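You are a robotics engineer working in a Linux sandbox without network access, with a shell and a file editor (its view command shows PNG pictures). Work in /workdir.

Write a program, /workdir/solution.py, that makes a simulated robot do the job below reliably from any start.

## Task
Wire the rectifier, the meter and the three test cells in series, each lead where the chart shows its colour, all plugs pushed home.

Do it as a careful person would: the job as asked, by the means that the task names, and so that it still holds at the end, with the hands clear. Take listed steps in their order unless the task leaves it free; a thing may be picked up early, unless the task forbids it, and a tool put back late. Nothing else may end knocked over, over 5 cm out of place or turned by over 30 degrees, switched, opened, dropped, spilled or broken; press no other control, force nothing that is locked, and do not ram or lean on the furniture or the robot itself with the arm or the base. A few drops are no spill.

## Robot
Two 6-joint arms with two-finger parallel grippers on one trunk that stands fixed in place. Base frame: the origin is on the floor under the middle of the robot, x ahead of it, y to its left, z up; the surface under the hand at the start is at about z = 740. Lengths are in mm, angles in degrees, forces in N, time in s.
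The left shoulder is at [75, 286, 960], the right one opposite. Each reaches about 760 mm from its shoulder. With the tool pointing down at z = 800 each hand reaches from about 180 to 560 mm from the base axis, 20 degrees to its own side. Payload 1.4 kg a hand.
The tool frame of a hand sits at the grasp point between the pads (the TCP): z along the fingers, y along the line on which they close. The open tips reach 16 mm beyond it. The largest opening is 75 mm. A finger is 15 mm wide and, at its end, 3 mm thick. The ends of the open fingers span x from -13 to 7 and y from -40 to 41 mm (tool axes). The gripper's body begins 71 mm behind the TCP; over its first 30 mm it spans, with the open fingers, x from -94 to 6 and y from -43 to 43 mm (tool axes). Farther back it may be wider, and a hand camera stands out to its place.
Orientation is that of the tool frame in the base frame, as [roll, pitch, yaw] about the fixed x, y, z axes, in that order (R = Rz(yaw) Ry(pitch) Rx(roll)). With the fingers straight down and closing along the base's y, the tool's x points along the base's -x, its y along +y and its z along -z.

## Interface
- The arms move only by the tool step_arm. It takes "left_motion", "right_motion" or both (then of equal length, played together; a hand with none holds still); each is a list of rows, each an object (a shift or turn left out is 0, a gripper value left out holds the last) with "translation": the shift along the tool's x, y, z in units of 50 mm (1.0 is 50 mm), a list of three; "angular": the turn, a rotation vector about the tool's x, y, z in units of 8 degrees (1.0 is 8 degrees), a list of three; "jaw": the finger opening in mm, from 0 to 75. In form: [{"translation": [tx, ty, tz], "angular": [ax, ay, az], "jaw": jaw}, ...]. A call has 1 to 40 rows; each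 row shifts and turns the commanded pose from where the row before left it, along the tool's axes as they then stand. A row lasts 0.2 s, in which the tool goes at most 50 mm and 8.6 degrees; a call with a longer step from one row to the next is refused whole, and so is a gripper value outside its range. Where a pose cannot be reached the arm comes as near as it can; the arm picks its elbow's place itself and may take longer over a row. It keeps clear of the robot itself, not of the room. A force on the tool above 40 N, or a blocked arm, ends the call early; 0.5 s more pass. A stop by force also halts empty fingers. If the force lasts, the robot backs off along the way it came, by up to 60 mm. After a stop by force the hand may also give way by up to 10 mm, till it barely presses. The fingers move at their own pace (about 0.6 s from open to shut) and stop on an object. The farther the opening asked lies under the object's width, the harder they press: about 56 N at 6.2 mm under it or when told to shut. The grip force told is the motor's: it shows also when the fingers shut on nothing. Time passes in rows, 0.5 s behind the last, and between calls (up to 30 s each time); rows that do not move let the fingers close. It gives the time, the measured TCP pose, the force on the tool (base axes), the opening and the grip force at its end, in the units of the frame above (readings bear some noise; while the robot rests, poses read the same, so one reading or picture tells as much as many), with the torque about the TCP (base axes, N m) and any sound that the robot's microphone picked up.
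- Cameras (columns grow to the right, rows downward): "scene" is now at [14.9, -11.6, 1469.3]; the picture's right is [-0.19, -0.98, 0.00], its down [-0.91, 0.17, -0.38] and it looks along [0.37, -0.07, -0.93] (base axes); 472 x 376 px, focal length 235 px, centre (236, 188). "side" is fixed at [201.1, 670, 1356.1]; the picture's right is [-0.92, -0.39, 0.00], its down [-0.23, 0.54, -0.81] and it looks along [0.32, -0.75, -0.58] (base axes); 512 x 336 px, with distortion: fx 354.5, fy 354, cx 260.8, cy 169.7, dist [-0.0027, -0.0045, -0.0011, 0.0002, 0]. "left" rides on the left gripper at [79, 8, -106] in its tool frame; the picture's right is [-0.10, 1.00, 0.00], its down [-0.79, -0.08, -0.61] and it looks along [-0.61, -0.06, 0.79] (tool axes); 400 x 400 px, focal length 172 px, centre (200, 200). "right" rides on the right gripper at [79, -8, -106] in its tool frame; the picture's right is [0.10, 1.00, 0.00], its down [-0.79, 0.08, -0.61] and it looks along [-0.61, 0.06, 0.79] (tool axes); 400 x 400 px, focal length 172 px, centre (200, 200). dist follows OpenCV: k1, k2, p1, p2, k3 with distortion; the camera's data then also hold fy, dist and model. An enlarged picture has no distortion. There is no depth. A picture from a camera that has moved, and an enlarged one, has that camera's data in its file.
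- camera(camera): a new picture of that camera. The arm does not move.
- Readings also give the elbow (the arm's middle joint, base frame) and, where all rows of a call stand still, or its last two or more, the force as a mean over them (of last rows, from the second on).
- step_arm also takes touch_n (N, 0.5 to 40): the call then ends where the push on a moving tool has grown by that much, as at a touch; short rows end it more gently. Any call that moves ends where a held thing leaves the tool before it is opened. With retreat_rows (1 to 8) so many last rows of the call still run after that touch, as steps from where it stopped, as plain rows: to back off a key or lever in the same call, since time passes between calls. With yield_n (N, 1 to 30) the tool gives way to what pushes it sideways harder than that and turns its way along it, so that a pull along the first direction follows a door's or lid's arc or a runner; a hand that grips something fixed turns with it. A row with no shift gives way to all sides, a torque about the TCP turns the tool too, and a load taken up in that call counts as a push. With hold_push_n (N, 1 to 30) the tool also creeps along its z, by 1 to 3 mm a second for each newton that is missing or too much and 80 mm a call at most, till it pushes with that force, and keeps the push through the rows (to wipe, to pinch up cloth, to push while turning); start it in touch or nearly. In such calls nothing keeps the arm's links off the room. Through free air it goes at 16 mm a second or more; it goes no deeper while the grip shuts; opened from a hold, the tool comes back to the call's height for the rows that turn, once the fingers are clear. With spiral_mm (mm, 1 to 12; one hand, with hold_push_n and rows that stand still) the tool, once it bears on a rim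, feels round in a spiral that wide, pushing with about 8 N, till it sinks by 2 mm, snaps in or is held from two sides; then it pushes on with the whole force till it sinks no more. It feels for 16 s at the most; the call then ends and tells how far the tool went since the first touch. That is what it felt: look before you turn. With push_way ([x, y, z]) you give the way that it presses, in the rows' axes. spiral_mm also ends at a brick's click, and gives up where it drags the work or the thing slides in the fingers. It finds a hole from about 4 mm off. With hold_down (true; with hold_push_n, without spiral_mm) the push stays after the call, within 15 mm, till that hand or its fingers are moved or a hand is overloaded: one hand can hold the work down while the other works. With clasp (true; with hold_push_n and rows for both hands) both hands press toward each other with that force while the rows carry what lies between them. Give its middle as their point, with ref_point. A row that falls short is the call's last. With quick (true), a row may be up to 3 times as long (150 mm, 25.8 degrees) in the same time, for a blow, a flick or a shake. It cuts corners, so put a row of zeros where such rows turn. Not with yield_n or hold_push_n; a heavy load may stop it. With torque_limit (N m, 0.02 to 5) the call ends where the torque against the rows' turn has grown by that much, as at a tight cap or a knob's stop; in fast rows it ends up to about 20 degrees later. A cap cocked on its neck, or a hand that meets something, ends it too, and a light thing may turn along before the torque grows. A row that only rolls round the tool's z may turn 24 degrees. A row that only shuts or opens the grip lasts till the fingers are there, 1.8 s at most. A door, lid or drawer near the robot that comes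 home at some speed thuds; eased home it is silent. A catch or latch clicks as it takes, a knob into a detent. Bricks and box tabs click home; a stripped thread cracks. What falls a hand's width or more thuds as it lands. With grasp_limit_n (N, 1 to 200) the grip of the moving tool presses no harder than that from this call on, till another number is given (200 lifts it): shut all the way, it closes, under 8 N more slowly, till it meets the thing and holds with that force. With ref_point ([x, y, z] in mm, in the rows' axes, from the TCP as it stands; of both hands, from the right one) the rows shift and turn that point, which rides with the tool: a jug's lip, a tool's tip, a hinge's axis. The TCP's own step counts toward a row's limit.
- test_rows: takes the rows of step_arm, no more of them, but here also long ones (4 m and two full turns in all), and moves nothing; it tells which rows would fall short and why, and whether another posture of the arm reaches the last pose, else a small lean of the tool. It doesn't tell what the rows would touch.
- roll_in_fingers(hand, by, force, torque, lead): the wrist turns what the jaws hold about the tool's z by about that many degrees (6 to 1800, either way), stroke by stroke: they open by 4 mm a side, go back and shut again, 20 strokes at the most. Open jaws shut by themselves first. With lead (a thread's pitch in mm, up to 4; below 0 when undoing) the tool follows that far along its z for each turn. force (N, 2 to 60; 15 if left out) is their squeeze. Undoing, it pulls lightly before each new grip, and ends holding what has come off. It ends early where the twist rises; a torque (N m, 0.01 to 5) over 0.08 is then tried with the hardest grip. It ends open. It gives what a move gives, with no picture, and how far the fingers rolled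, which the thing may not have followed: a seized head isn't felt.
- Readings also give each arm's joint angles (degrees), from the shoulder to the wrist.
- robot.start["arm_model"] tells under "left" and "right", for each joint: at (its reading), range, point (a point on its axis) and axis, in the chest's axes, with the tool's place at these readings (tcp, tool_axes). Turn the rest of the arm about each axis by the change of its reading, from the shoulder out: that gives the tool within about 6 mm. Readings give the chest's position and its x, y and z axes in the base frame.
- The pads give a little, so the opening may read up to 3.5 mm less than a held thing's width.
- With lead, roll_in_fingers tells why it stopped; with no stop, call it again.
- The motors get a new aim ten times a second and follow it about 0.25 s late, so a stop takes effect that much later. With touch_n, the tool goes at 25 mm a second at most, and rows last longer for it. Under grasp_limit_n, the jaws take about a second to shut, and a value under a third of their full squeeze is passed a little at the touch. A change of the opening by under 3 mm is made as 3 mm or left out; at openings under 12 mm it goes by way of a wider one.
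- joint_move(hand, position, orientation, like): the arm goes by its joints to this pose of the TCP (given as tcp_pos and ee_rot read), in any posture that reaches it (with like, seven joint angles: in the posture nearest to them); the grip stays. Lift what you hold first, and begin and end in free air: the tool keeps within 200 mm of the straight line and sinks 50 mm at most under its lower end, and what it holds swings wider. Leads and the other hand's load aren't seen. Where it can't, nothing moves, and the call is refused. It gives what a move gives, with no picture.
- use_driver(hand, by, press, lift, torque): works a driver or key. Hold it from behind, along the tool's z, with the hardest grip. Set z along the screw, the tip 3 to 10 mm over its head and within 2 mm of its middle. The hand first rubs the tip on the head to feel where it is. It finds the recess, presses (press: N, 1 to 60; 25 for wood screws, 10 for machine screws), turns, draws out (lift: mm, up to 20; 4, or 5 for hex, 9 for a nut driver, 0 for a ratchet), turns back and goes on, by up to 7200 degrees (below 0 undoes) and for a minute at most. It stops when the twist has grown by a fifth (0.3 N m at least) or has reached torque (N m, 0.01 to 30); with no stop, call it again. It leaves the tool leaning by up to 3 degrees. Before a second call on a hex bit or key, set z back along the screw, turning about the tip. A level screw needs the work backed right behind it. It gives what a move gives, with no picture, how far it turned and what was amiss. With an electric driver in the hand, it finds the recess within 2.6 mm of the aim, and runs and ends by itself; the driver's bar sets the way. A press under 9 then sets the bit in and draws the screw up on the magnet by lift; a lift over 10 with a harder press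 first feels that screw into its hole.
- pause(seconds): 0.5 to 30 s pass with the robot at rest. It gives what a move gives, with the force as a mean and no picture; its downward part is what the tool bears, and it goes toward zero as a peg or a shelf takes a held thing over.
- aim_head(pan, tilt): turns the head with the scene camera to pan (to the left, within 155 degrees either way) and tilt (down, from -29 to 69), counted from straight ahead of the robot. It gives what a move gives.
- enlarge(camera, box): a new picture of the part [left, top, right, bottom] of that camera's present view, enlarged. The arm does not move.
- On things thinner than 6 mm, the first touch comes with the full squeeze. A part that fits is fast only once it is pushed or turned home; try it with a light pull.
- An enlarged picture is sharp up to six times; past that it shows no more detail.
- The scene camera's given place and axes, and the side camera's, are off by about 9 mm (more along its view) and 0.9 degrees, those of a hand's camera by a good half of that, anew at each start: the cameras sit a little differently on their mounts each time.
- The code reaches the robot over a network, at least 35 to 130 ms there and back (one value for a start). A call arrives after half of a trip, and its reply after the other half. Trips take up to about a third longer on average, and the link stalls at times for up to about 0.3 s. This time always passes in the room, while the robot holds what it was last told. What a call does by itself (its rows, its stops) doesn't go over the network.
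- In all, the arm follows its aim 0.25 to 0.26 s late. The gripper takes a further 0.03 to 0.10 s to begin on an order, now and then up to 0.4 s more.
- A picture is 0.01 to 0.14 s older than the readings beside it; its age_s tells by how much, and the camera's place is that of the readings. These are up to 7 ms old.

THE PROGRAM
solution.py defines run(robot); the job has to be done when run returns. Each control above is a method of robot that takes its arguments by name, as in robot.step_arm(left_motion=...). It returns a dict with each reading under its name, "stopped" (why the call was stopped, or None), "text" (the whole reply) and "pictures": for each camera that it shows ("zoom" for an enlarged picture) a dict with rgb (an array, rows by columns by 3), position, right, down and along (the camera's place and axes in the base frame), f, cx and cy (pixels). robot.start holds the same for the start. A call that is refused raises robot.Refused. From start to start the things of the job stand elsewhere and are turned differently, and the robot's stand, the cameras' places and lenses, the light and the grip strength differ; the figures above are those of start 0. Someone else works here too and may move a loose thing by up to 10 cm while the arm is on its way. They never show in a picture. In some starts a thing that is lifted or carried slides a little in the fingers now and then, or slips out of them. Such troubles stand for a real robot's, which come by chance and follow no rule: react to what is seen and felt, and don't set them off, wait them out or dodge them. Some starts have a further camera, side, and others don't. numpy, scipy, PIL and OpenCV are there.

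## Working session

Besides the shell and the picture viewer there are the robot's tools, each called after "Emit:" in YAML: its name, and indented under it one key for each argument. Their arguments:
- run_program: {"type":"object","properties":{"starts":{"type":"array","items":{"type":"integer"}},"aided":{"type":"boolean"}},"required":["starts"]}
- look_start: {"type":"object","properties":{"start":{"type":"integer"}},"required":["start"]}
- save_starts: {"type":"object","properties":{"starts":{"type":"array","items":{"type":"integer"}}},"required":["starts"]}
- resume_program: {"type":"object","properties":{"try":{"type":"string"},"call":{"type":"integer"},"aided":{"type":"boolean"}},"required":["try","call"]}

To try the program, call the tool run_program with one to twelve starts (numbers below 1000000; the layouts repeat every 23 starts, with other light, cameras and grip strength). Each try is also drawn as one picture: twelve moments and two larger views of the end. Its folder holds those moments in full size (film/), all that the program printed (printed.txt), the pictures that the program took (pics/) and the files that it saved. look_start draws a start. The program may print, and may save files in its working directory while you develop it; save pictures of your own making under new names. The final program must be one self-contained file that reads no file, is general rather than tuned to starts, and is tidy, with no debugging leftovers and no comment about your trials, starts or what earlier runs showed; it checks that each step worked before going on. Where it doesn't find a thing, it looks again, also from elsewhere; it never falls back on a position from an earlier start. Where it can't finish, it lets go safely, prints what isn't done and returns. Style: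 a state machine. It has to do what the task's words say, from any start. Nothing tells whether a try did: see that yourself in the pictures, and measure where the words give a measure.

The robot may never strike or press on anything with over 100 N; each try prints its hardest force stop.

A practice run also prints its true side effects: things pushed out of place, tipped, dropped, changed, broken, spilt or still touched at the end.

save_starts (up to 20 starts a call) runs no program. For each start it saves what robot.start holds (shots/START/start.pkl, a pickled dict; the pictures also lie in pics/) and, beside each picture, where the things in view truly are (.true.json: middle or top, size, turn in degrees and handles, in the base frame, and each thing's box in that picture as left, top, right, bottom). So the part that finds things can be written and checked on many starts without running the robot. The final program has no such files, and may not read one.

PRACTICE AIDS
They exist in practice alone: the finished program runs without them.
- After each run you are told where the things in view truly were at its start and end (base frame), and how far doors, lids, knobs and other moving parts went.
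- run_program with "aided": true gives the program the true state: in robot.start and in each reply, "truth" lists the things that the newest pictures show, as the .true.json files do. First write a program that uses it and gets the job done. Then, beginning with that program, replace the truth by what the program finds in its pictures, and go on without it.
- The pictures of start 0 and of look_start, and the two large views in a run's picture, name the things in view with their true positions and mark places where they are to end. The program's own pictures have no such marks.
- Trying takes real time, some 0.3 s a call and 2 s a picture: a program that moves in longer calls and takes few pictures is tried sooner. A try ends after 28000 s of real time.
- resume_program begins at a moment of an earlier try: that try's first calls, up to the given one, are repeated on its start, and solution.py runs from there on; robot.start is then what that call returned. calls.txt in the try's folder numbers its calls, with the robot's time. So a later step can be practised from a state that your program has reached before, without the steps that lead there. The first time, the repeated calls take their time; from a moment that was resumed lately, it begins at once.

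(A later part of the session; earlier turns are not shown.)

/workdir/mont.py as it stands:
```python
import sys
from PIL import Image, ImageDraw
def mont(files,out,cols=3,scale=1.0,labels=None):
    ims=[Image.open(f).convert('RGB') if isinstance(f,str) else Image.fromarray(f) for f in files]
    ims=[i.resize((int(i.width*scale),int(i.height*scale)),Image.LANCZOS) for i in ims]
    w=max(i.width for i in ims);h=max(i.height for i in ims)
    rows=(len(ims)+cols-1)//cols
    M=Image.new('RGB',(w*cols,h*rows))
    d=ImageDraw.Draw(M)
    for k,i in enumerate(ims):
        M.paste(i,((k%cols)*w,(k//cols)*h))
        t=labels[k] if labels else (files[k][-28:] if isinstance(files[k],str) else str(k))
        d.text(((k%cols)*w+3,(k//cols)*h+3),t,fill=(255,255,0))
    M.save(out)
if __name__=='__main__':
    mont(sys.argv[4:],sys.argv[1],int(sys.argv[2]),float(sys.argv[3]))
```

Emit:
run_program:
  starts: [25,27,28,29,30,31,33,34,35,36,37,38]
  aided: true

```text
start 25: the program ran to its end; ended at 762 s after 484 calls; force stops 0; side effects: none; picture: runs/022_start25/film.png
truly, at the start (base frame, mm): red lead middle [351.0, -31.0, 743.0]; red plug middle [431.0, 8.0, 746.0], turned -91.0 degrees; red plug middle [430.0, -72.0, 746.0], turned -91.0 degrees; yellow lead middle [365.0, 240.0, 743.0]; yellow plug middle [453.0, 228.0, 746.0], turned -124.0 degrees; yellow plug middle [408.0, 161.0, 746.0], turned -124.0 degrees; green lead middle [315.0, -311.0, 743.0]; green plug middle [369.0, -240.0, 746.0], turned -64.0 degrees; green plug middle [404.0, -312.0, 746.0], turned -64.0 degrees; blue lead middle [351.0, -130.0, 743.0]; blue plug middle [439.0, -114.0, 746.0], turned -106.0 degrees; blue plug middle [416.0, -191.0, 746.0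], turned -106.0 degrees; black lead middle [262.0, -24.0, 662.0]; black plug middle [391.0, -368.0, 746.0], turned -109.0 degrees; black plug middle [386.0, 323.0, 746.0], turned -69.0 degrees
truly, at the end (base frame, mm): red lead middle [454.0, 160.0, 767.0]; red plug middle [530.0, 215.0, 780.0], turned -89.0 degrees; red plug middle [530.0, 110.0, 780.0], turned -90.0 degrees; yellow lead middle [453.0, -5.0, 770.0]; yellow plug middle [530.0, 50.0, 780.0], turned -90.0 degrees; yellow plug middle [530.0, -60.0, 780.0], turned -90.0 degrees; green lead middle [451.0, -160.0, 769.0]; green plug middle [530.0, -120.0, 780.0], turned -90.0 degrees; green plug middle [530.0, -200.0, 780.0], turned -90.0 degrees; blue lead middle [451.0, -300.0, 768.0]; blue plug middle [530.0, -260.0, 780.0], turned -90.0 degrees; blue plug middle [530.0, -340.0, 780.0], turned -90.0 degrees; black lead middle [369.0, -42.0, 752.0]; black plug middle [530.0, -400.0, 780.0], turned -90.0 degrees; black plug middle [530.0, 285.0, 780.0], turned -90.0 degrees
All plugs are home, as the chart shows them.

start 27: the program ran to its end; ended at 579 s after 396 calls; force stops 0; side effects: none; picture: runs/022_start27/film.png
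truly, at the start (base frame, mm): red lead middle [387.0, -90.0, 743.0]; red plug middle [459.0, -38.0, 746.0], turned -81.0 degrees; red plug middle [472.0, -117.0, 746.0], turned -81.0 degrees; yellow lead middle [381.0, 100.0, 743.0]; yellow plug middle [470.0, 104.0, 746.0], turned -114.0 degrees; yellow plug middle [438.0, 31.0, 746.0], turned -114.0 degrees; green lead middle [327.0, -380.0, 743.0]; green plug middle [416.0, -373.0, 746.0], turned -112.0 degrees; green plug middle [386.0, -447.0, 746.0], turned -112.0 degrees; blue lead middle [390.0, -278.0, 743.0]; blue plug middle [466.0, -231.0, 746.0], turned -85.0 degrees; blue plug middle [474.0, -311.0, 746.0], turned -85.0 degrees; black lead middle [249.0, -138.0, 633.0]; black plug middle [361.0, -463.0, 746.0], turned -117.0 degrees; black plug middle [353.0, 194.0, 746.0], turned -58.0 degrees
truly, at the end (base frame, mm): red lead middle [452.0, 62.0, 770.0]; red plug middle [530.0, 115.0, 780.0], turned -90.0 degrees; red plug middle [530.0, 10.0, 780.0], turned -90.0 degrees; yellow lead middle [367.0, 285.0, 743.0]; yellow plug middle [448.0, 321.0, 746.0], turned -91.0 degrees; yellow plug middle [445.0, 251.0, 746.0], turned -85.0 degrees; green lead middle [327.0, -380.0, 743.0]; green plug middle [416.0, -373.0, 746.0], turned -112.0 degrees; green plug middle [386.0, -447.0, 746.0], turned -112.0 degrees; blue lead middle [390.0, -278.0, 743.0]; blue plug middle [466.0, -231.0, 746.0], turned -85.0 degrees; blue plug middle [474.0, -311.0, 746.0], turned -85.0 degrees; black lead middle [343.0, -139.0, 754.0]; black plug middle [524.0, -500.0, 780.0], turned -94.0 degrees; black plug middle [530.0, 185.0, 780.0], turned -90.0 degrees
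No plug is home in: meter OUT, cell A +, cell A -, cell B +, cell B -, cell C +, cell C -

start 28: the program ran to its end; ended at 716 s after 494 calls; force stops 0; side effects: none; picture: runs/022_start28/film.png
truly, at the start (base frame, mm): red lead middle [339.0, -12.0, 743.0]; red plug middle [426.0, 8.0, 746.0], turned -103.0 degrees; red plug middle [408.0, -70.0, 746.0], turned -103.0 degrees; yellow lead middle [373.0, 115.0, 743.0]; yellow plug middle [453.0, 131.0, 746.0], turned -102.0 degrees; yellow plug middle [448.0, 110.0, 746.0], turned -65.0 degrees; green lead middle [382.0, -380.0, 743.0]; green plug middle [468.0, -355.0, 746.0], turned -101.0 degrees; green plug middle [453.0, -434.0, 746.0], turned -101.0 degrees; blue lead middle [340.0, -242.0, 743.0]; blue plug middle [412.0, -189.0, 746.0], turned -80.0 degrees; blue plug middle [426.0, -268.0, 746.0], turned -80.0 degrees; black lead middle [307.0, -129.0, 742.0]; black plug middle [425.0, -497.0, 746.0], turned -95.0 degrees; black plug middle [482.0, 215.0, 746.0], turned -95.0 degrees
truly, at the end (base frame, mm): red lead middle [454.0, 110.0, 764.0]; red plug middle [530.0, 165.0, 780.0], turned -90.0 degrees; red plug middle [530.0, 60.0, 780.0], turned -90.0 degrees; yellow lead middle [453.0, -55.0, 768.0]; yellow plug middle [530.0, 0.0, 780.0], turned -90.0 degrees; yellow plug middle [530.0, -110.0, 780.0], turned -90.0 degrees; green lead middle [451.0, -210.0, 769.0]; green plug middle [530.0, -170.0, 780.0], turned -90.0 degrees; green plug middle [530.0, -250.0, 780.0], turned -90.0 degrees; blue lead middle [451.0, -350.0, 768.0]; blue plug middle [530.0, -310.0, 780.0], turned -90.0 degrees; blue plug middle [530.0, -390.0, 780.0], turned -90.0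 degrees; black lead middle [352.0, -121.0, 749.0]; black plug middle [530.0, -450.0, 780.0], turned -90.0 degrees; black plug middle [530.0, 235.0, 780.0], turned -90.0 degrees
All plugs are home, as the chart shows them.

start 29: the program ran to its end; ended at 918 s after 579 calls; force stops 0; side effects: none; picture: runs/022_start29/film.png
truly, at the start (base frame, mm): red lead middle [368.0, -84.0, 743.0]; red plug middle [451.0, -50.0, 746.0], turned -94.0 degrees; red plug middle [446.0, -130.0, 746.0], turned -94.0 degrees; yellow lead middle [399.0, 173.0, 743.0]; yellow plug middle [484.0, 202.0, 746.0], turned -98.0 degrees; yellow plug middle [473.0, 123.0, 746.0], turned -98.0 degrees; green lead middle [379.0, -342.0, 743.0]; green plug middle [451.0, -289.0, 746.0], turned -80.0 degrees; green plug middle [465.0, -368.0, 746.0], turned -80.0 degrees; blue lead middle [410.0, -205.0, 743.0]; blue plug middle [489.0, -162.0, 746.0], turned -88.0 degrees; blue plug middle [491.0, -242.0, 746.0], turned -88.0 degrees; black lead middle [254.0, -78.0, 684.0]; black plug middle [343.0, -438.0, 746.0], turned -107.0 degrees; black plug middle [449.0, 263.0, 746.0], turned -71.0 degrees
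truly, at the end (base frame, mm): red lead middle [454.0, 114.0, 766.0]; red plug middle [530.0, 165.0, 780.0], turned -90.0 degrees; red plug middle [530.0, 60.0, 780.0], turned -90.0 degrees; yellow lead middle [454.0, -53.0, 767.0]; yellow plug middle [530.0, 0.0, 780.0], turned -90.0 degrees; yellow plug middle [530.0, -110.0, 780.0], turned -90.0 degrees; green lead middle [451.0, -210.0, 770.0]; green plug middle [530.0, -170.0, 780.0], turned -90.0 degrees; green plug middle [530.0, -250.0, 780.0], turned -90.0 degrees; blue lead middle [452.0, -347.0, 767.0]; blue plug middle [530.0, -310.0, 780.0], turned -90.0 degrees; blue plug middle [530.0, -390.0, 780.0], turned -90.0 degrees; black lead middle [347.0, -103.0, 750.0]; black plug middle [530.0, -450.0, 780.0], turned -90.0 degrees; black plug middle [530.0, 235.0, 780.0], turned -90.0 degrees
All plugs are home, as the chart shows them.

start 30: the program ran to its end; ended at 711 s after 467 calls; force stops 0; side effects: none; picture: runs/022_start30/film.png
truly, at the start (base frame, mm): red lead middle [292.0, -2.0, 743.0]; red plug middle [377.0, 26.0, 746.0], turned -98.0 degrees; red plug middle [366.0, -53.0, 746.0], turned -98.0 degrees; yellow lead middle [341.0, 122.0, 743.0]; yellow plug middle [423.0, 158.0, 746.0], turned -93.0 degrees; yellow plug middle [419.0, 78.0, 746.0], turned -93.0 degrees; green lead middle [340.0, -322.0, 743.0]; green plug middle [402.0, -257.0, 746.0], turned -70.0 degrees; green plug middle [429.0, -333.0, 746.0], turned -70.0 degrees; blue lead middle [354.0, -189.0, 743.0]; blue plug middle [427.0, -138.0, 746.0], turned -82.0 degrees; blue plug middle [439.0, -217.0, 746.0], turned -82.0 degrees; black lead middle [210.0, -15.0, 658.0]; black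 plug middle [324.0, -370.0, 746.0], turned -117.0 degrees; black plug middle [344.0, 320.0, 746.0], turned -71.0 degrees
truly, at the end (base frame, mm): red lead middle [404.0, 160.0, 764.0]; red plug middle [480.0, 215.0, 780.0], turned -91.0 degrees; red plug middle [480.0, 110.0, 780.0], turned -90.0 degrees; yellow lead middle [403.0, -5.0, 769.0]; yellow plug middle [480.0, 50.0, 780.0], turned -90.0 degrees; yellow plug middle [480.0, -60.0, 780.0], turned -90.0 degrees; green lead middle [401.0, -160.0, 769.0]; green plug middle [480.0, -120.0, 780.0], turned -90.0 degrees; green plug middle [480.0, -200.0, 780.0], turned -90.0 degrees; blue lead middle [399.0, -300.0, 786.0]; blue plug middle [479.0, -260.0, 780.0], turned -89.0 degrees; blue plug middle [479.0, -340.0, 780.0], turned -90.0 degrees; black lead middle [296.0, -49.0, 752.0]; black plug middle [480.0, -400.0, 780.0], turned -90.0 degrees; black plug middle [480.0, 285.0, 780.0], turned -90.0 degrees
All plugs are home, as the chart shows them.

start 31: the program ran to its end; ended at 794 s after 718 calls; force stops 0; side effects: none; picture: runs/022_start31/film.png
truly, at the start (base frame, mm): red lead middle [352.0, 14.0, 743.0]; red plug middle [423.0, 68.0, 746.0], turned -79.0 degrees; red plug middle [438.0, -11.0, 746.0], turned -79.0 degrees; yellow lead middle [301.0, 115.0, 743.0]; yellow plug middle [345.0, 193.0, 746.0], turned -57.0 degrees; yellow plug middle [390.0, 126.0, 746.0], turned -56.0 degrees; green lead middle [336.0, -378.0, 743.0]; green plug middle [397.0, -312.0, 746.0], turned -69.0 degrees; green plug middle [425.0, -387.0, 746.0], turned -69.0 degrees; blue lead middle [301.0, -152.0, 743.0]; blue plug middle [388.0, -134.0, 746.0], turned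 -105.0 degrees; blue plug middle [368.0, -211.0, 746.0], turned -105.0 degrees; black lead middle [255.0, -67.0, 742.0]; black plug middle [361.0, -438.0, 746.0], turned -96.0 degrees; black plug middle [441.0, 272.0, 746.0], turned -96.0 degrees
truly, at the end (base frame, mm): red lead middle [352.0, 14.0, 743.0]; red plug middle [423.0, 68.0, 746.0], turned -79.0 degrees; red plug middle [438.0, -11.0, 746.0], turned -79.0 degrees; yellow lead middle [301.0, 115.0, 743.0]; yellow plug middle [345.0, 193.0, 746.0], turned -57.0 degrees; yellow plug middle [390.0, 126.0, 746.0], turned -56.0 degrees; green lead middle [336.0, -378.0, 743.0]; green plug middle [397.0, -312.0, 746.0], turned -69.0 degrees; green plug middle [425.0, -387.0, 746.0], turned -69.0 degrees; blue lead middle [301.0, -152.0, 743.0]; blue plug middle [388.0, -134.0, 746.0], turned -105.0 degrees; blue plug middle [368.0, -211.0, 746.0], turned -105.0 degrees; black lead middle [255.0, -67.0, 742.0]; black plug middle [361.0, -438.0, 746.0], turned -96.0 degrees; black plug middle [441.0, 272.0, 746.0], turned -96.0 degrees
No plug is home in: rectifier -, rectifier +, meter IN, meter OUT, cell A +, cell A -, cell B +, cell B -, cell C +, cell C -

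start 33: the program ran to its end; ended at 825 s after 539 calls; force stops 0; side effects: none; picture: runs/022_start33/film.png
truly, at the start (base frame, mm): red lead middle [400.0, 28.0, 743.0]; red plug middle [489.0, 34.0, 746.0], turned -113.0 degrees; red plug middle [458.0, -40.0, 746.0], turned -113.0 degrees; yellow lead middle [366.0, 156.0, 743.0]; yellow plug middle [433.0, 215.0, 746.0], turned -75.0 degrees; yellow plug middle [453.0, 138.0, 746.0], turned -75.0 degrees; green lead middle [296.0, -360.0, 743.0]; green plug middle [345.0, -285.0, 746.0], turned -60.0 degrees; green plug middle [385.0, -354.0, 746.0], turned -60.0 degrees; blue lead middle [390.0, -121.0, 743.0]; blue plug middle [473.0, -88.0, 746.0], turned -95.0 degrees; blue plug middle [466.0, -168.0, 746.0], turned -95.0 degrees; black lead middle [303.0, -77.0, 742.0]; black plug middle [411.0, -448.0, 746.0], turned -96.0 degrees; black plug middle [489.0, 263.0, 746.0], turned -96.0 degrees
truly, at the end (base frame, mm): red lead middle [453.0, 163.0, 770.0]; red plug middle [530.0, 215.0, 780.0], turned -90.0 degrees; red plug middle [530.0, 110.0, 780.0], turned -90.0 degrees; yellow lead middle [454.0, -5.0, 767.0]; yellow plug middle [530.0, 50.0, 780.0], turned -90.0 degrees; yellow plug middle [530.0, -60.0, 780.0], turned -90.0 degrees; green lead middle [451.0, -159.0, 768.0]; green plug middle [530.0, -120.0, 780.0], turned -90.0 degrees; green plug middle [530.0, -200.0, 780.0], turned -90.0 degrees; blue lead middle [452.0, -300.0, 766.0]; blue plug middle [530.0, -260.0, 780.0], turned -90.0 degrees; blue plug middle [530.0, -340.0, 779.0], turned -90.0 degrees; black lead middle [351.0, -69.0, 749.0]; black plug middle [530.0, -400.0, 779.0], turned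 -90.0 degrees; black plug middle [530.0, 285.0, 780.0], turned -90.0 degrees
All plugs are home, as the chart shows them.

start 34: the program ran to its end; ended at 844 s after 550 calls; force stops 1, the hardest at 40 N; side effects: none; picture: runs/022_start34/film.png
truly, at the start (base frame, mm): red lead middle [337.0, 125.0, 743.0]; red plug middle [426.0, 113.0, 746.0], turned -125.0 degrees; red plug middle [381.0, 47.0, 746.0], turned -125.0 degrees; yellow lead middle [370.0, 245.0, 743.0]; yellow plug middle [450.0, 284.0, 746.0], turned -90.0 degrees; yellow plug middle [450.0, 204.0, 746.0], turned -90.0 degrees; green lead middle [298.0, -215.0, 743.0]; green plug middle [387.0, -226.0, 746.0], turned -124.0 degrees; green plug middle [342.0, -292.0, 746.0], turned -124.0 degrees; blue lead middle [331.0, -112.0, 743.0]; blue plug middle [412.0, -73.0, 746.0], turned -91.0 degrees; blue plug middle [411.0, -153.0, 746.0], turned -91.0 degrees; black lead middle [239.0, 0.0, 622.0]; black plug middle [301.0, -359.0, 746.0], turned -136.0 degrees; black plug middle [353.0, 327.0, 746.0], turned -61.0 degrees
truly, at the end (base frame, mm): red lead middle [453.0, 212.0, 766.0]; red plug middle [530.0, 265.0, 780.0], turned -90.0 degrees; red plug middle [530.0, 160.0, 780.0], turned -90.0 degrees; yellow lead middle [453.0, 45.0, 770.0]; yellow plug middle [530.0, 100.0, 780.0], turned -90.0 degrees; yellow plug middle [530.0, -10.0, 780.0], turned -90.0 degrees; green lead middle [451.0, -109.0, 768.0]; green plug middle [530.0, -70.0, 780.0], turned -90.0 degrees; green plug middle [529.0, -150.0, 780.0], turned -90.0 degrees; blue lead middle [451.0, -250.0, 768.0]; blue plug middle [530.0, -210.0, 780.0], turned -90.0 degrees; blue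 plug middle [530.0, -290.0, 780.0], turned -90.0 degrees; black lead middle [353.0, -4.0, 752.0]; black plug middle [530.0, -350.0, 780.0], turned -90.0 degrees; black plug middle [530.0, 335.0, 780.0], turned -90.0 degrees
All plugs are home, as the chart shows them.

start 35: the program ran to its end; ended at 804 s after 513 calls; force stops 0; side effects: none; picture: runs/022_start35/film.png
truly, at the start (base frame, mm): red lead middle [334.0, -40.0, 743.0]; red plug middle [421.0, -19.0, 746.0], turned -103.0 degrees; red plug middle [403.0, -97.0, 746.0], turned -103.0 degrees; yellow lead middle [278.0, 114.0, 743.0]; yellow plug middle [360.0, 147.0, 746.0], turned -94.0 degrees; yellow plug middle [354.0, 68.0, 746.0], turned -94.0 degrees; green lead middle [243.0, -409.0, 743.0]; green plug middle [326.0, -380.0, 746.0], turned -96.0 degrees; green plug middle [319.0, -459.0, 746.0], turned -97.0 degrees; blue lead middle [259.0, -233.0, 743.0]; blue plug middle [336.0, -187.0, 746.0], turned -86.0 degrees; blue plug middle [342.0, -267.0, 746.0], turned -86.0 degrees; black lead middle [202.0, -151.0, 639.0]; black plug middle [318.0, -487.0, 746.0], turned -112.0 degrees; black plug middle [301.0, 196.0, 746.0], turned -59.0 degrees
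truly, at the end (base frame, mm): red lead middle [403.0, 63.0, 769.0]; red plug middle [480.0, 115.0, 780.0], turned -90.0 degrees; red plug middle [480.0, 10.0, 780.0], turned -90.0 degrees; yellow lead middle [406.0, -108.0, 763.0]; yellow plug middle [480.0, -50.0, 780.0], turned -90.0 degrees; yellow plug middle [480.0, -160.0, 780.0], turned -90.0 degrees; green lead middle [403.0, -259.0, 765.0]; green plug middle [480.0, -220.0, 780.0], turned -90.0 degrees; green plug middle [480.0, -300.0, 780.0], turned -90.0 degrees; blue lead middle [400.0, -399.0, 775.0]; blue plug middle [480.0, -360.0, 780.0], turned -90.0 degrees; blue plug middle [480.0, -440.0, 780.0], turned -90.0 degrees; black lead middle [334.0, -122.0, 754.0]; black plug middle [480.0, -500.0, 780.0], turned -91.0 degrees; black plug middle [480.0, 185.0, 780.0], turned -90.0 degrees
All plugs are home, as the chart shows them.

start 36: the program ran to its end; ended at 754 s after 498 calls; force stops 0; side effects: none; picture: runs/022_start36/film.png
truly, at the start (base frame, mm): red lead middle [384.0, -9.0, 743.0]; red plug middle [430.0, 67.0, 746.0], turned -58.0 degrees; red plug middle [473.0, -1.0, 746.0], turned -58.0 degrees; yellow lead middle [353.0, 234.0, 743.0]; yellow plug middle [441.0, 226.0, 746.0], turned -122.0 degrees; yellow plug middle [400.0, 158.0, 746.0], turned -122.0 degrees; green lead middle [330.0, -295.0, 743.0]; green plug middle [408.0, -250.0, 746.0], turned -86.0 degrees; green plug middle [413.0, -330.0, 746.0], turned -86.0 degrees; blue lead middle [304.0, -110.0, 743.0]; blue plug middle [392.0, -97.0, 746.0], turned -108.0 degrees; blue plug middle [368.0, -173.0, 746.0], turned -107.0 degrees; black lead middle [290.0, -29.0, 740.0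]; black plug middle [394.0, -402.0, 746.0], turned -97.0 degrees; black plug middle [482.0, 307.0, 746.0], turned -97.0 degrees
truly, at the end (base frame, mm): red lead middle [453.0, 160.0, 767.0]; red plug middle [530.0, 215.0, 780.0], turned -89.0 degrees; red plug middle [530.0, 110.0, 780.0], turned -90.0 degrees; yellow lead middle [453.0, -5.0, 770.0]; yellow plug middle [530.0, 50.0, 780.0], turned -90.0 degrees; yellow plug middle [530.0, -60.0, 780.0], turned -90.0 degrees; green lead middle [451.0, -160.0, 770.0]; green plug middle [530.0, -120.0, 780.0], turned -90.0 degrees; green plug middle [530.0, -200.0, 780.0], turned -90.0 degrees; blue lead middle [451.0, -297.0, 766.0]; blue plug middle [530.0, -260.0, 780.0], turned -90.0 degrees; blue plug middle [528.0, -340.0, 780.0], turned -90.0 degrees; black lead middle [350.0, -42.0, 749.0]; black plug middle [530.0, -400.0, 780.0], turned -90.0 degrees; black plug middle [530.0, 285.0, 780.0], turned -90.0 degrees
All plugs are home, as the chart shows them.

start 37: the program ran to its end; ended at 775 s after 523 calls; force stops 0; side effects: none; picture: runs/022_start37/film.png
truly, at the start (base frame, mm): red lead middle [319.0, -51.0, 743.0]; red plug middle [397.0, -8.0, 746.0], turned -88.0 degrees; red plug middle [401.0, -88.0, 746.0], turned -88.0 degrees; yellow lead middle [375.0, 106.0, 743.0]; yellow plug middle [464.0, 106.0, 746.0], turned -116.0 degrees; yellow plug middle [429.0, 34.0, 746.0], turned -116.0 degrees; green lead middle [399.0, -409.0, 743.0]; green plug middle [450.0, -335.0, 746.0], turned -61.0 degrees; green plug middle [488.0, -405.0, 746.0], turned -61.0 degrees; blue lead middle [344.0, -162.0, 743.0]; blue plug middle [434.0, -162.0, 746.0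], turned -117.0 degrees; blue plug middle [398.0, -233.0, 746.0], turned -116.0 degrees; black lead middle [281.0, -136.0, 725.0]; black plug middle [484.0, -466.0, 746.0], turned -81.0 degrees; black plug middle [373.0, 237.0, 746.0], turned -80.0 degrees
truly, at the end (base frame, mm): red lead middle [454.0, 110.0, 766.0]; red plug middle [530.0, 165.0, 780.0], turned -90.0 degrees; red plug middle [530.0, 60.0, 780.0], turned -90.0 degrees; yellow lead middle [453.0, -55.0, 770.0]; yellow plug middle [530.0, 0.0, 780.0], turned -90.0 degrees; yellow plug middle [530.0, -110.0, 780.0], turned -90.0 degrees; green lead middle [452.0, -210.0, 769.0]; green plug middle [530.0, -170.0, 780.0], turned -90.0 degrees; green plug middle [530.0, -250.0, 780.0], turned -90.0 degrees; blue lead middle [452.0, -350.0, 768.0]; blue plug middle [530.0, -310.0, 780.0], turned -90.0 degrees; blue plug middle [530.0, -390.0, 780.0], turned -90.0 degrees; black lead middle [350.0, -119.0, 750.0]; black plug middle [530.0, -450.0, 780.0], turned -90.0 degrees; black plug middle [530.0, 235.0, 780.0], turned -90.0 degrees
All plugs are home, as the chart shows them.

start 38: the program ran to its end; ended at 852 s after 536 calls; force stops 0; side effects: none; picture: runs/022_start38/film.png
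truly, at the start (base frame, mm): red lead middle [311.0, 2.0, 743.0]; red plug middle [358.0, 78.0, 746.0], turned -58.0 degrees; red plug middle [401.0, 11.0, 746.0], turned -58.0 degrees; yellow lead middle [415.0, 73.0, 743.0]; yellow plug middle [495.0, 113.0, 746.0], turned -90.0 degrees; yellow plug middle [496.0, 33.0, 746.0], turned -90.0 degrees; green lead middle [406.0, -341.0, 743.0]; green plug middle [492.0, -316.0, 746.0], turned -100.0 degrees; green plug middle [478.0, -395.0, 746.0], turned -100.0 degrees; blue lead middle [348.0, -192.0, 743.0]; blue plug middle [405.0, -123.0, 746.0], turned -67.0 degrees; blue plug middle [437.0, -197.0, 746.0], turned -66.0 degrees; black lead middle [246.0, -67.0, 640.0]; black plug middle [376.0, -398.0, 746.0], turned -112.0 degrees; black plug middle [343.0, 271.0, 746.0], turned -69.0 degrees
truly, at the end (base frame, mm): red lead middle [454.0, 160.0, 766.0]; red plug middle [530.0, 215.0, 780.0], turned -90.0 degrees; red plug middle [530.0, 110.0, 780.0], turned -90.0 degrees; yellow lead middle [453.0, -5.0, 771.0]; yellow plug middle [530.0, 50.0, 780.0], turned -90.0 degrees; yellow plug middle [530.0, -60.0, 780.0], turned -90.0 degrees; green lead middle [451.0, -160.0, 769.0]; green plug middle [530.0, -120.0, 780.0], turned -90.0 degrees; green plug middle [530.0, -200.0, 780.0], turned -90.0 degrees; blue lead middle [452.0, -300.0, 767.0]; blue plug middle [530.0, -260.0, 780.0], turned -90.0 degrees; blue plug middle [530.0, -340.0, 780.0], turned -90.0 degrees; black lead middle [346.0, -51.0, 752.0]; black plug middle [530.0, -400.0, 780.0], turned -90.0 degrees; black plug middle [530.0, 285.0, 780.0], turned -90.0 degrees
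All plugs are home, as the chart shows them.
```

```bash
cd /workdir; cp -r src src_v022; for d in runs/022_*; do echo "--- $d $(grep -c '^ approach' $d/log.txt) approaches $(grep -c '^plan' $d/log.txt) plans $(grep END $d/log.txt)"; grep -E "^(TROUBLE|Trace|  !!|TEXT)" $d/log.txt | grep -v "\['heard: snap'\] None" | cut -c1-170 | uniq -c; done
```

```text
--- runs/022_start25 11 approaches 12 plans END real 1219 sim 762 snap 85
--- runs/022_start27 7 approaches 13 plans END real 882 sim 579 snap 76
      1 TROUBLE PUSH_HOME the right hand does not hold a plug by its body (0.0 mm)
      1 TROUBLE PICK the right hand does not hold a plug by its body (1.9 mm)
      6 TROUBLE PICK the black plug is not where it was
      1 TROUBLE PICK the right hand does not hold a plug by its body (1.5 mm)
--- runs/022_start28 12 approaches 12 plans END real 1095 sim 716 snap 93
--- runs/022_start29 12 approaches 14 plans END real 1383 sim 918 snap 97
      1 TROUBLE CARRY the left arm cannot reach [ 435.  -51. 1070.]
--- runs/022_start30 11 approaches 12 plans END real 1140 sim 711 snap 84
--- runs/022_start31 0 approaches 0 plans END real 982 sim 794 snap 180
      9 TROUBLE CALIBRATE the head camera does not show the sockets
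--- runs/022_start33 13 approaches 12 plans END real 1293 sim 826 snap 94
--- runs/022_start34 12 approaches 14 plans END real 1257 sim 844 snap 101
      1   !! right [] stopped in row 1 (right hand): the force on the tool passed its limit at 40 N (the readings are from after the stop); the commanded pose is now the measured
      1 TROUBLE PICK the right hand does not hold a plug by its body (19.6 mm)
--- runs/022_start35 10 approaches 13 plans END real 1219 sim 804 snap 87
--- runs/022_start36 11 approaches 12 plans END real 1136 sim 754 snap 89
--- runs/022_start37 10 approaches 12 plans END real 1200 sim 775 snap 90
--- runs/022_start38 13 approaches 12 plans END real 1302 sim 852 snap 94
```

```bash
cd /workdir && grep -vE "^  move|^==| seat|  grip fit|  test" runs/022_start27/log.txt | awk '/^plan/{f=1} f' | sed -n '1,62p' | cut -c1-190; grep -E "^(row|calibrate|camera)" runs/022_start31/log.txt | head -8 | cut -c1-220; python3 mont.py v/a.png 1 1 $(ls runs/022_start31/*sockets.jpg | sed -n '1p;20p') $(ls runs/022_start27/*bench.jpg | sed -n '2p')
```

```text
plan left black [  -7. -191.] 32 -> 0.00 0 rest 0 0 cost 0.00 tilt 38.00 skew 0 jaw 30.00
plan right black [ 646. -183.] -28 -> 685.00 9 rest 0 0 cost 1.00 tilt 38.00 skew 0 jaw 21.00
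 refind shift [1.   1.79 0.  ] yaw -1.50 score 0.88 | true-est [-0.6  3.3  0.5] dyaw 2 tilt 90 estpitch 0
 refind shift [0.41 0.75 0.  ] yaw 0.00 score 0.88 | true-est [-0.6  2.5  0.5] dyaw 2 tilt 90 estpitch 0
 touch 5 above target [-0.37  0.44  5.22] floor 740.22
 off [ 0.1  -0.56 -0.22]
 grip Grip(colour='black', tip=array([-25.57,   0.  ,  34.74]), tilt=np.float64(38.55926513888602)) 10.40
 refind shift [ 1.36 -2.51  0.  ] yaw 1.50 score 0.77 | true-est [9.3 7.2 0.5] dyaw 0 tilt 90 estpitch 0
 refind shift [1.19 0.87 0.  ] yaw 0.00 score 0.82 | true-est [7.9 7.  0.5] dyaw 0 tilt 90 estpitch 0
 touch 5 above target [-1.75  1.03  6.14] floor 741.14
 off [ 2.03 -0.12 -1.14]
 grip Grip(colour='black', tip=array([-26.82,   0.  ,  35.38]), tilt=np.float64(38.260605367665434)) 10.40
 fit_grip [ 0.99 -0.1  -1.09] tilt 38.56 39.76 score 0.85 | true-est [-2.4  4.5  1.4] dyaw 0 tilt 89 estpitch -2
 hole [ 0.04  2.54 -0.83] tip [-21.04   0.19 -14.22] | true-est [-2.4  4.5  1.4] dyaw 0 tilt 89 estpitch -2
 hole [0.01 0.64 0.72] tip [-10.65   0.6   -0.94] | true-est [-3.8  4.6  0.7] dyaw 4 tilt 91 estpitch -0
 hole [-0.02 -1.29 -0.07] tip [-10.77   0.41  -0.89] | true-est [-2.7  5.1  1. ] dyaw 4 tilt 91 estpitch 0
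 hole [-0.02 -1.28 -0.06] tip [-10.75   0.33  -0.5 ] | true-est [-2.7  6.5  0.7] dyaw 4 tilt 91 estpitch 0
 approach [ 5.64  0.96 -1.1 ]
 probe [7.75 1.68 2.32] 10.40
 push 21.00 [8.   0.15 1.89] 10.40 False
 push 23.00 [8.53 1.35 1.46] 10.40 False
  !! left ['heard: snap'] None
 push 23.00 [13.85 -0.6   2.86] 10.00 True
 fit_grip [-1.    0.35 -0.03] tilt 38.26 37.96 score 0.67 | true-est [ 8.6  8.2 -2.5] dyaw -0 tilt 90 estpitch 0
 hole [-0.02 -0.99  2.07] tip [-21.3    0.5  -13.41] | true-est [ 8.6  8.2 -2.5] dyaw -0 tilt 90 estpitch 0
 hole [-0.02 -1.01  0.52] tip [-9.95 -0.15 -0.17] | true-est [ 9.2  8.9 -2.9] dyaw 1 tilt 90 estpitch -0
 approach [4.1  1.51 0.25]
 probe [4.5  2.43 2.55] 10.40
 push 21.00 [6.69 1.5  1.89] 10.40 False
 push 23.00 [6.79 1.38 1.7 ] 10.40 False
 push 23.00 [9.84 1.81 5.94] 9.60 False
TROUBLE PUSH_HOME the right hand does not hold a plug by its body (0.0 mm)
bench unseen set() ('red', [302, -73], 9, 0.8) ('red', [223, -86], 9, 0.78) ('yellow', [152, -108], -24, 0.79) ('yellow', [79, -75], -24, 0.76) ('green', [556, -130], -22, 0.78) ('green', [6
plan right black [ 506. -235.] 123 -> 685.00 9 rest 0 0 cost 6.25 tilt 38.00 skew -40 jaw 30.00
 refind shift [3.47 1.57 0.  ] yaw -3.00 score 0.34 | true-est [ 228.9 -179.4   32.9] dyaw -123 tilt 91 estpitch 0
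 refind shift [-1.76  0.48  0.  ] yaw 0.00 score 0.40 | true-est [ 228.5 -177.6   32.9] dyaw -123 tilt 91 estpitch 0
 touch 5 above target [-0.28 -0.04  6.2 ] floor 741.78
 off [-0.1  -0.26 -1.2 ]
 grip Grip(colour='black', tip=array([-25.74,  -0.  ,  34.7 ]), tilt=np.float64(38.250839261510365)) 1.90
TROUBLE PICK the right hand does not hold a plug by its body (1.9 mm)
bench unseen set() ('red', [302, -73], 8, 0.79) ('red', [223, -87], 9, 0.78) ('yellow', [152, -107], -24, 0.79) ('yellow', [79, -75], -24, 0.76) ('green', [556, -130], -24, 0.78) ('green', [
plan right black [ 451. -258.] 114 -> 685.00 9 rest 0 0 cost 1.36 tilt 34.00 skew -12 jaw 30.00
 refind shift [-12.54   2.04   0.  ] yaw 0.00 score 0.19 | true-est [ 245.1 -219.9   32.3] dyaw -118 tilt 91 estpitch 0
TROUBLE PICK the black plug is not where it was
bench unseen set() ('red', [302, -73], 8, 0.8) ('red', [223, -86], 9, 0.78) ('yellow', [152, -107], -24, 0.79) ('yellow', [79, -75], -24, 0.76) ('green', [556, -129], -22, 0.78) ('green', [6
plan right black [ 454. -258.] 114 -> 685.00 9 rest 0 0 cost 10.25 tilt 38.00 skew -24 jaw 30.00
 refind shift [-11.76   2.41   0.  ] yaw 0.00 score 0.23 | true-est [ 244.9 -218.2   32.3] dyaw -118 tilt 91 estpitch 0
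TROUBLE PICK the black plug is not where it was
bench unseen set() ('red', [302, -73], 8, 0.79) ('red', [223, -86], 8, 0.78) ('yellow', [152, -108], -24, 0.79) ('yellow', [79, -75], -24, 0.76) ('green', [556, -129], -22, 0.78) ('green', [
plan right black [ 454. -258.] 114 -> 685.00 9 rest 0 0 cost 19.05 tilt 42.00 skew -24 jaw 30.00
 refind shift [-12.17   2.53   0.  ] yaw 0.00 score 0.25 | true-est [ 244.8 -217.8   32.3] dyaw -118 tilt 91 estpitch 0
TROUBLE PICK the black plug is not where it was
bench unseen set() ('red', [302, -73], 8, 0.79) ('red', [223, -87], 9, 0.78) ('yellow', [152, -108], -24, 0.79) ('yellow', [79, -75], -24, 0.76) ('green', [556, -129], -22, 0.78) ('green', [
plan left yellow [ 79. -75.] -24 -> -140.00 None rest 1 0.00 cost 4.41 tilt 38.00 skew 0 jaw 30.00
 refind shift [1.15 1.58 0.  ] yaw -1.50 score 0.86 | true-est [-1.   5.6  0.4] dyaw 2 tilt 90 estpitch 0
 refind shift [-0.37  0.18  0.  ] yaw 0.00 score 0.88 | true-est [-0.8  5.3  0.4] dyaw 2 tilt 90 estpitch 0
 touch 5 above target [0.3  0.01 5.26] floor 740.37
 off [-0.27 -0.14 -0.26]
 grip Grip(colour='yellow', tip=array([-23.98,   0.  ,  34.1 ]), tilt=np.float64(38.27765672939687)) 10.00
bench unseen set() ('red', [302, -73], 8, 0.79) ('red', [223, -86], 9, 0.78) ('yellow', [-136, -97], -2, 0.77) ('yellow', [-66, -100], 3, 0.77) ('green', [556, -130], -24, 0.77) ('green', [6
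plan left red [223. -86.] 9 -> 70.00 1 rest 1 0 cost 3.63 tilt 42.00 skew 0 jaw 30.00
 refind shift [0.96 1.   0.  ] yaw 0.00 score 0.87 | true-est [2.8 5.3 0.3] dyaw 0 tilt 90 estpitch 0
camera [-2.6 -2.5  2.3] 0.65
camera [ 4.8  5.7 -0.2] 0.68
row [0 1 2 3 4 5 6 7 8 9] [503.05 285.67 785.24   0.51   0.01] [0.11 0.14 0.33 0.12 0.08 0.05 0.08 0.06 0.05 0.04]
calibrate [518.85 282.21 780.  ] 0.02 [-1.04 -0.9  -1.08 -4.1  -0.62 -0.71] [0. 0. 0. 0. 0. 0.] [2.16 1.67 1.41]
calibrate [516.31 283.48 780.  ] 0.33 [-0.4  -0.76  0.18 -5.98  0.45 -0.06] [0. 0. 0. 0. 0. 0.] [2.8  2.25 1.66 1.91 2.08 0.95 0.89 1.51 2.57]
calibrate [515.46 257.49 780.  ] -3.14 [ 2.83 -0.72  0.11 -5.95  0.41 -0.19] [-5.04 -0.07 -0.69  3.96 -1.88 -1.45] [2.81 2.27 1.64 2.25 2.07 0.91 0.65 1.44 2.58 1.5  1.11 1.74]
calibrate [519.56 255.76 780.  ] -3.99 [ 2.88 -0.5  -0.23 -5.91  0.32 -0.68] [-4.79 -0.4   0.37  2.92 -1.4  -0.7 ] [2.72 2.37 1.55 2.87 1.98 0.87 0.55 2.   3.31 1.04 1.21 1.39 1.5  2.06 1.17 0.87 0.97 2.03]
camera [ 0.   0.  -0.1] 0.71
```

View /workdir/v/a.png

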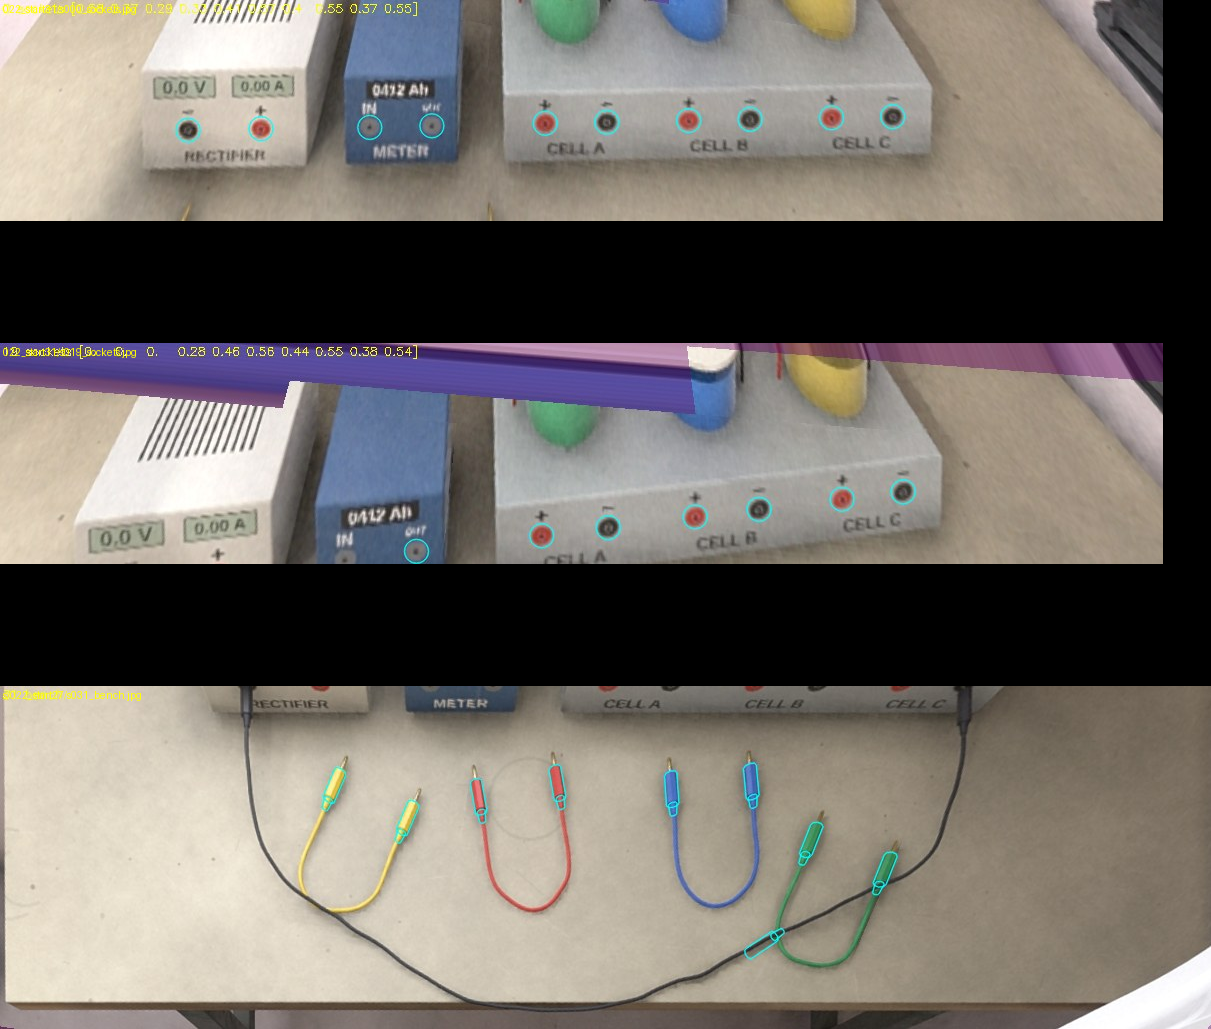

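```bash
cd /workdir && python3 mont.py v/a.png 3 0.8 $(ls runs/022_start31/*sockets.jpg | sed -n '8,19p'); for d in runs/022_*; do echo $d $(grep -E "^row" $d/log.txt | head -1 | cut -c26-64) $(grep -E "^calibrate" $d/log.txt | sed -n 4p | cut -c10-125); done
```

```text
runs/022_start25 [527. 287.63 774.15 0.03 -0. ] [ [535.04 281.07 780. ] -0.54 [ 0.04 0.54 -0.78 2.72 -0.35 -2.19] [-0.91 -0.29 0.33 3. -1.09 -3. ] [1.67 0.56
runs/022_start27 [557.81 159.33 769.82 0.21 0.02] [ [542.46 176.79 780. ] -0.90 [ 1.58 0.17 -0.9 0.48 0.92 -6.04] [-0.95 -0.63 0.61 1.27 0.26 -1.61] [0.51 1.23
runs/022_start28 [513.31 240.53 775.02 -0.43 -0.01] [ [540.08 229.24 780. ] -0.68 [ 0.23 -0.33 0.29 0.22 -1.2 -3.48] [-1.52 -0.26 0.21 1.96 -1.81 -0.98] [1.79 1.86
runs/022_start29 [542.25 229.48 773.48 -0.31 0.01] [ [543.95 234.02 780. ] -0.69 [-0.28 0.61 -0.89 1.44 0.46 0.34] [-0.63 0.07 -0.4 1.89 -0.8 1.6 ] [0.65 0.38
runs/022_start30 [492.26 297.82 781.11 0.6 -0.01] [ [476.87 302.08 780. ] 2.40 [-3.2 0.57 -0.31 4.17 -1.29 1.66] [ 2.04 -0.62 -0.16 -1.61 0.23 1.31] [0.63 1.83
runs/022_start31 [503.05 285.67 785.24 0.51 0.01] [ [519.56 255.76 780. ] -3.99 [ 2.88 -0.5 -0.23 -5.91 0.32 -0.68] [-4.79 -0.4 0.37 2.92 -1.4 -0.7 ] [2.72 2.37
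runs/022_start33 [535.64 286.79 803.01 -0.15 -0.01] [ [559.53 265.8 780. ] -2.34 [ 1.84 -0.42 -0.64 -2.75 0.06 -3.35] [-2.6 -0.72 0.52 1.38 0.38 0.85] [1.93 1.06
runs/022_start34 [527.27 337.94 771.43 0.32 -0.01] [ [553.33 312.09 780. ] -2.13 [ 1.28 -0.74 0.3 -2.53 -2.55 -0.05] [-2.77 -0.21 0.37 2.92 -0.16 -2.16] [1.92 2.14
runs/022_start35 [519.53 177.58 766.47 0.14 0.01] [ [495.97 174.51 780. ] -1.49 [ 0.42 0.31 -0.55 -0.39 -1.25 -1.19] [-1.89 -0.44 0.58 1.53 -0.6 0.54] [1.16 1.03
runs/022_start36 [561.62 281.21 774.18 -0.59 -0. ] [ [541.42 291.36 780. ] 0.39 [-1.11 -0.17 -0.26 1.32 -0.27 -3.23] [ 0.07 -1.07 0.8 -1.25 -0.43 4.1 ] [1.61 1.61
runs/022_start37 [550.4 234.56 777.68 -0.38 -0. ] [ [539.53 239.56 780. ] 0.31 [-1.64 0.68 -0.87 2.12 -2.75 -5.84] [ 0.31 -0.25 -0.09 0.13 -0.15 -0.34] [1.55 1.36
runs/022_start38 [535.12 280.09 761.28 -0.86 -0.01] [ [553.6 271.23 780. ] -1.53 [ 0.97 -0.29 -0.3 -1.82 -0.14 -0.15] [-1.55 -0.23 0.16 0.96 0.65 -0.57] [1.8 2.74
```

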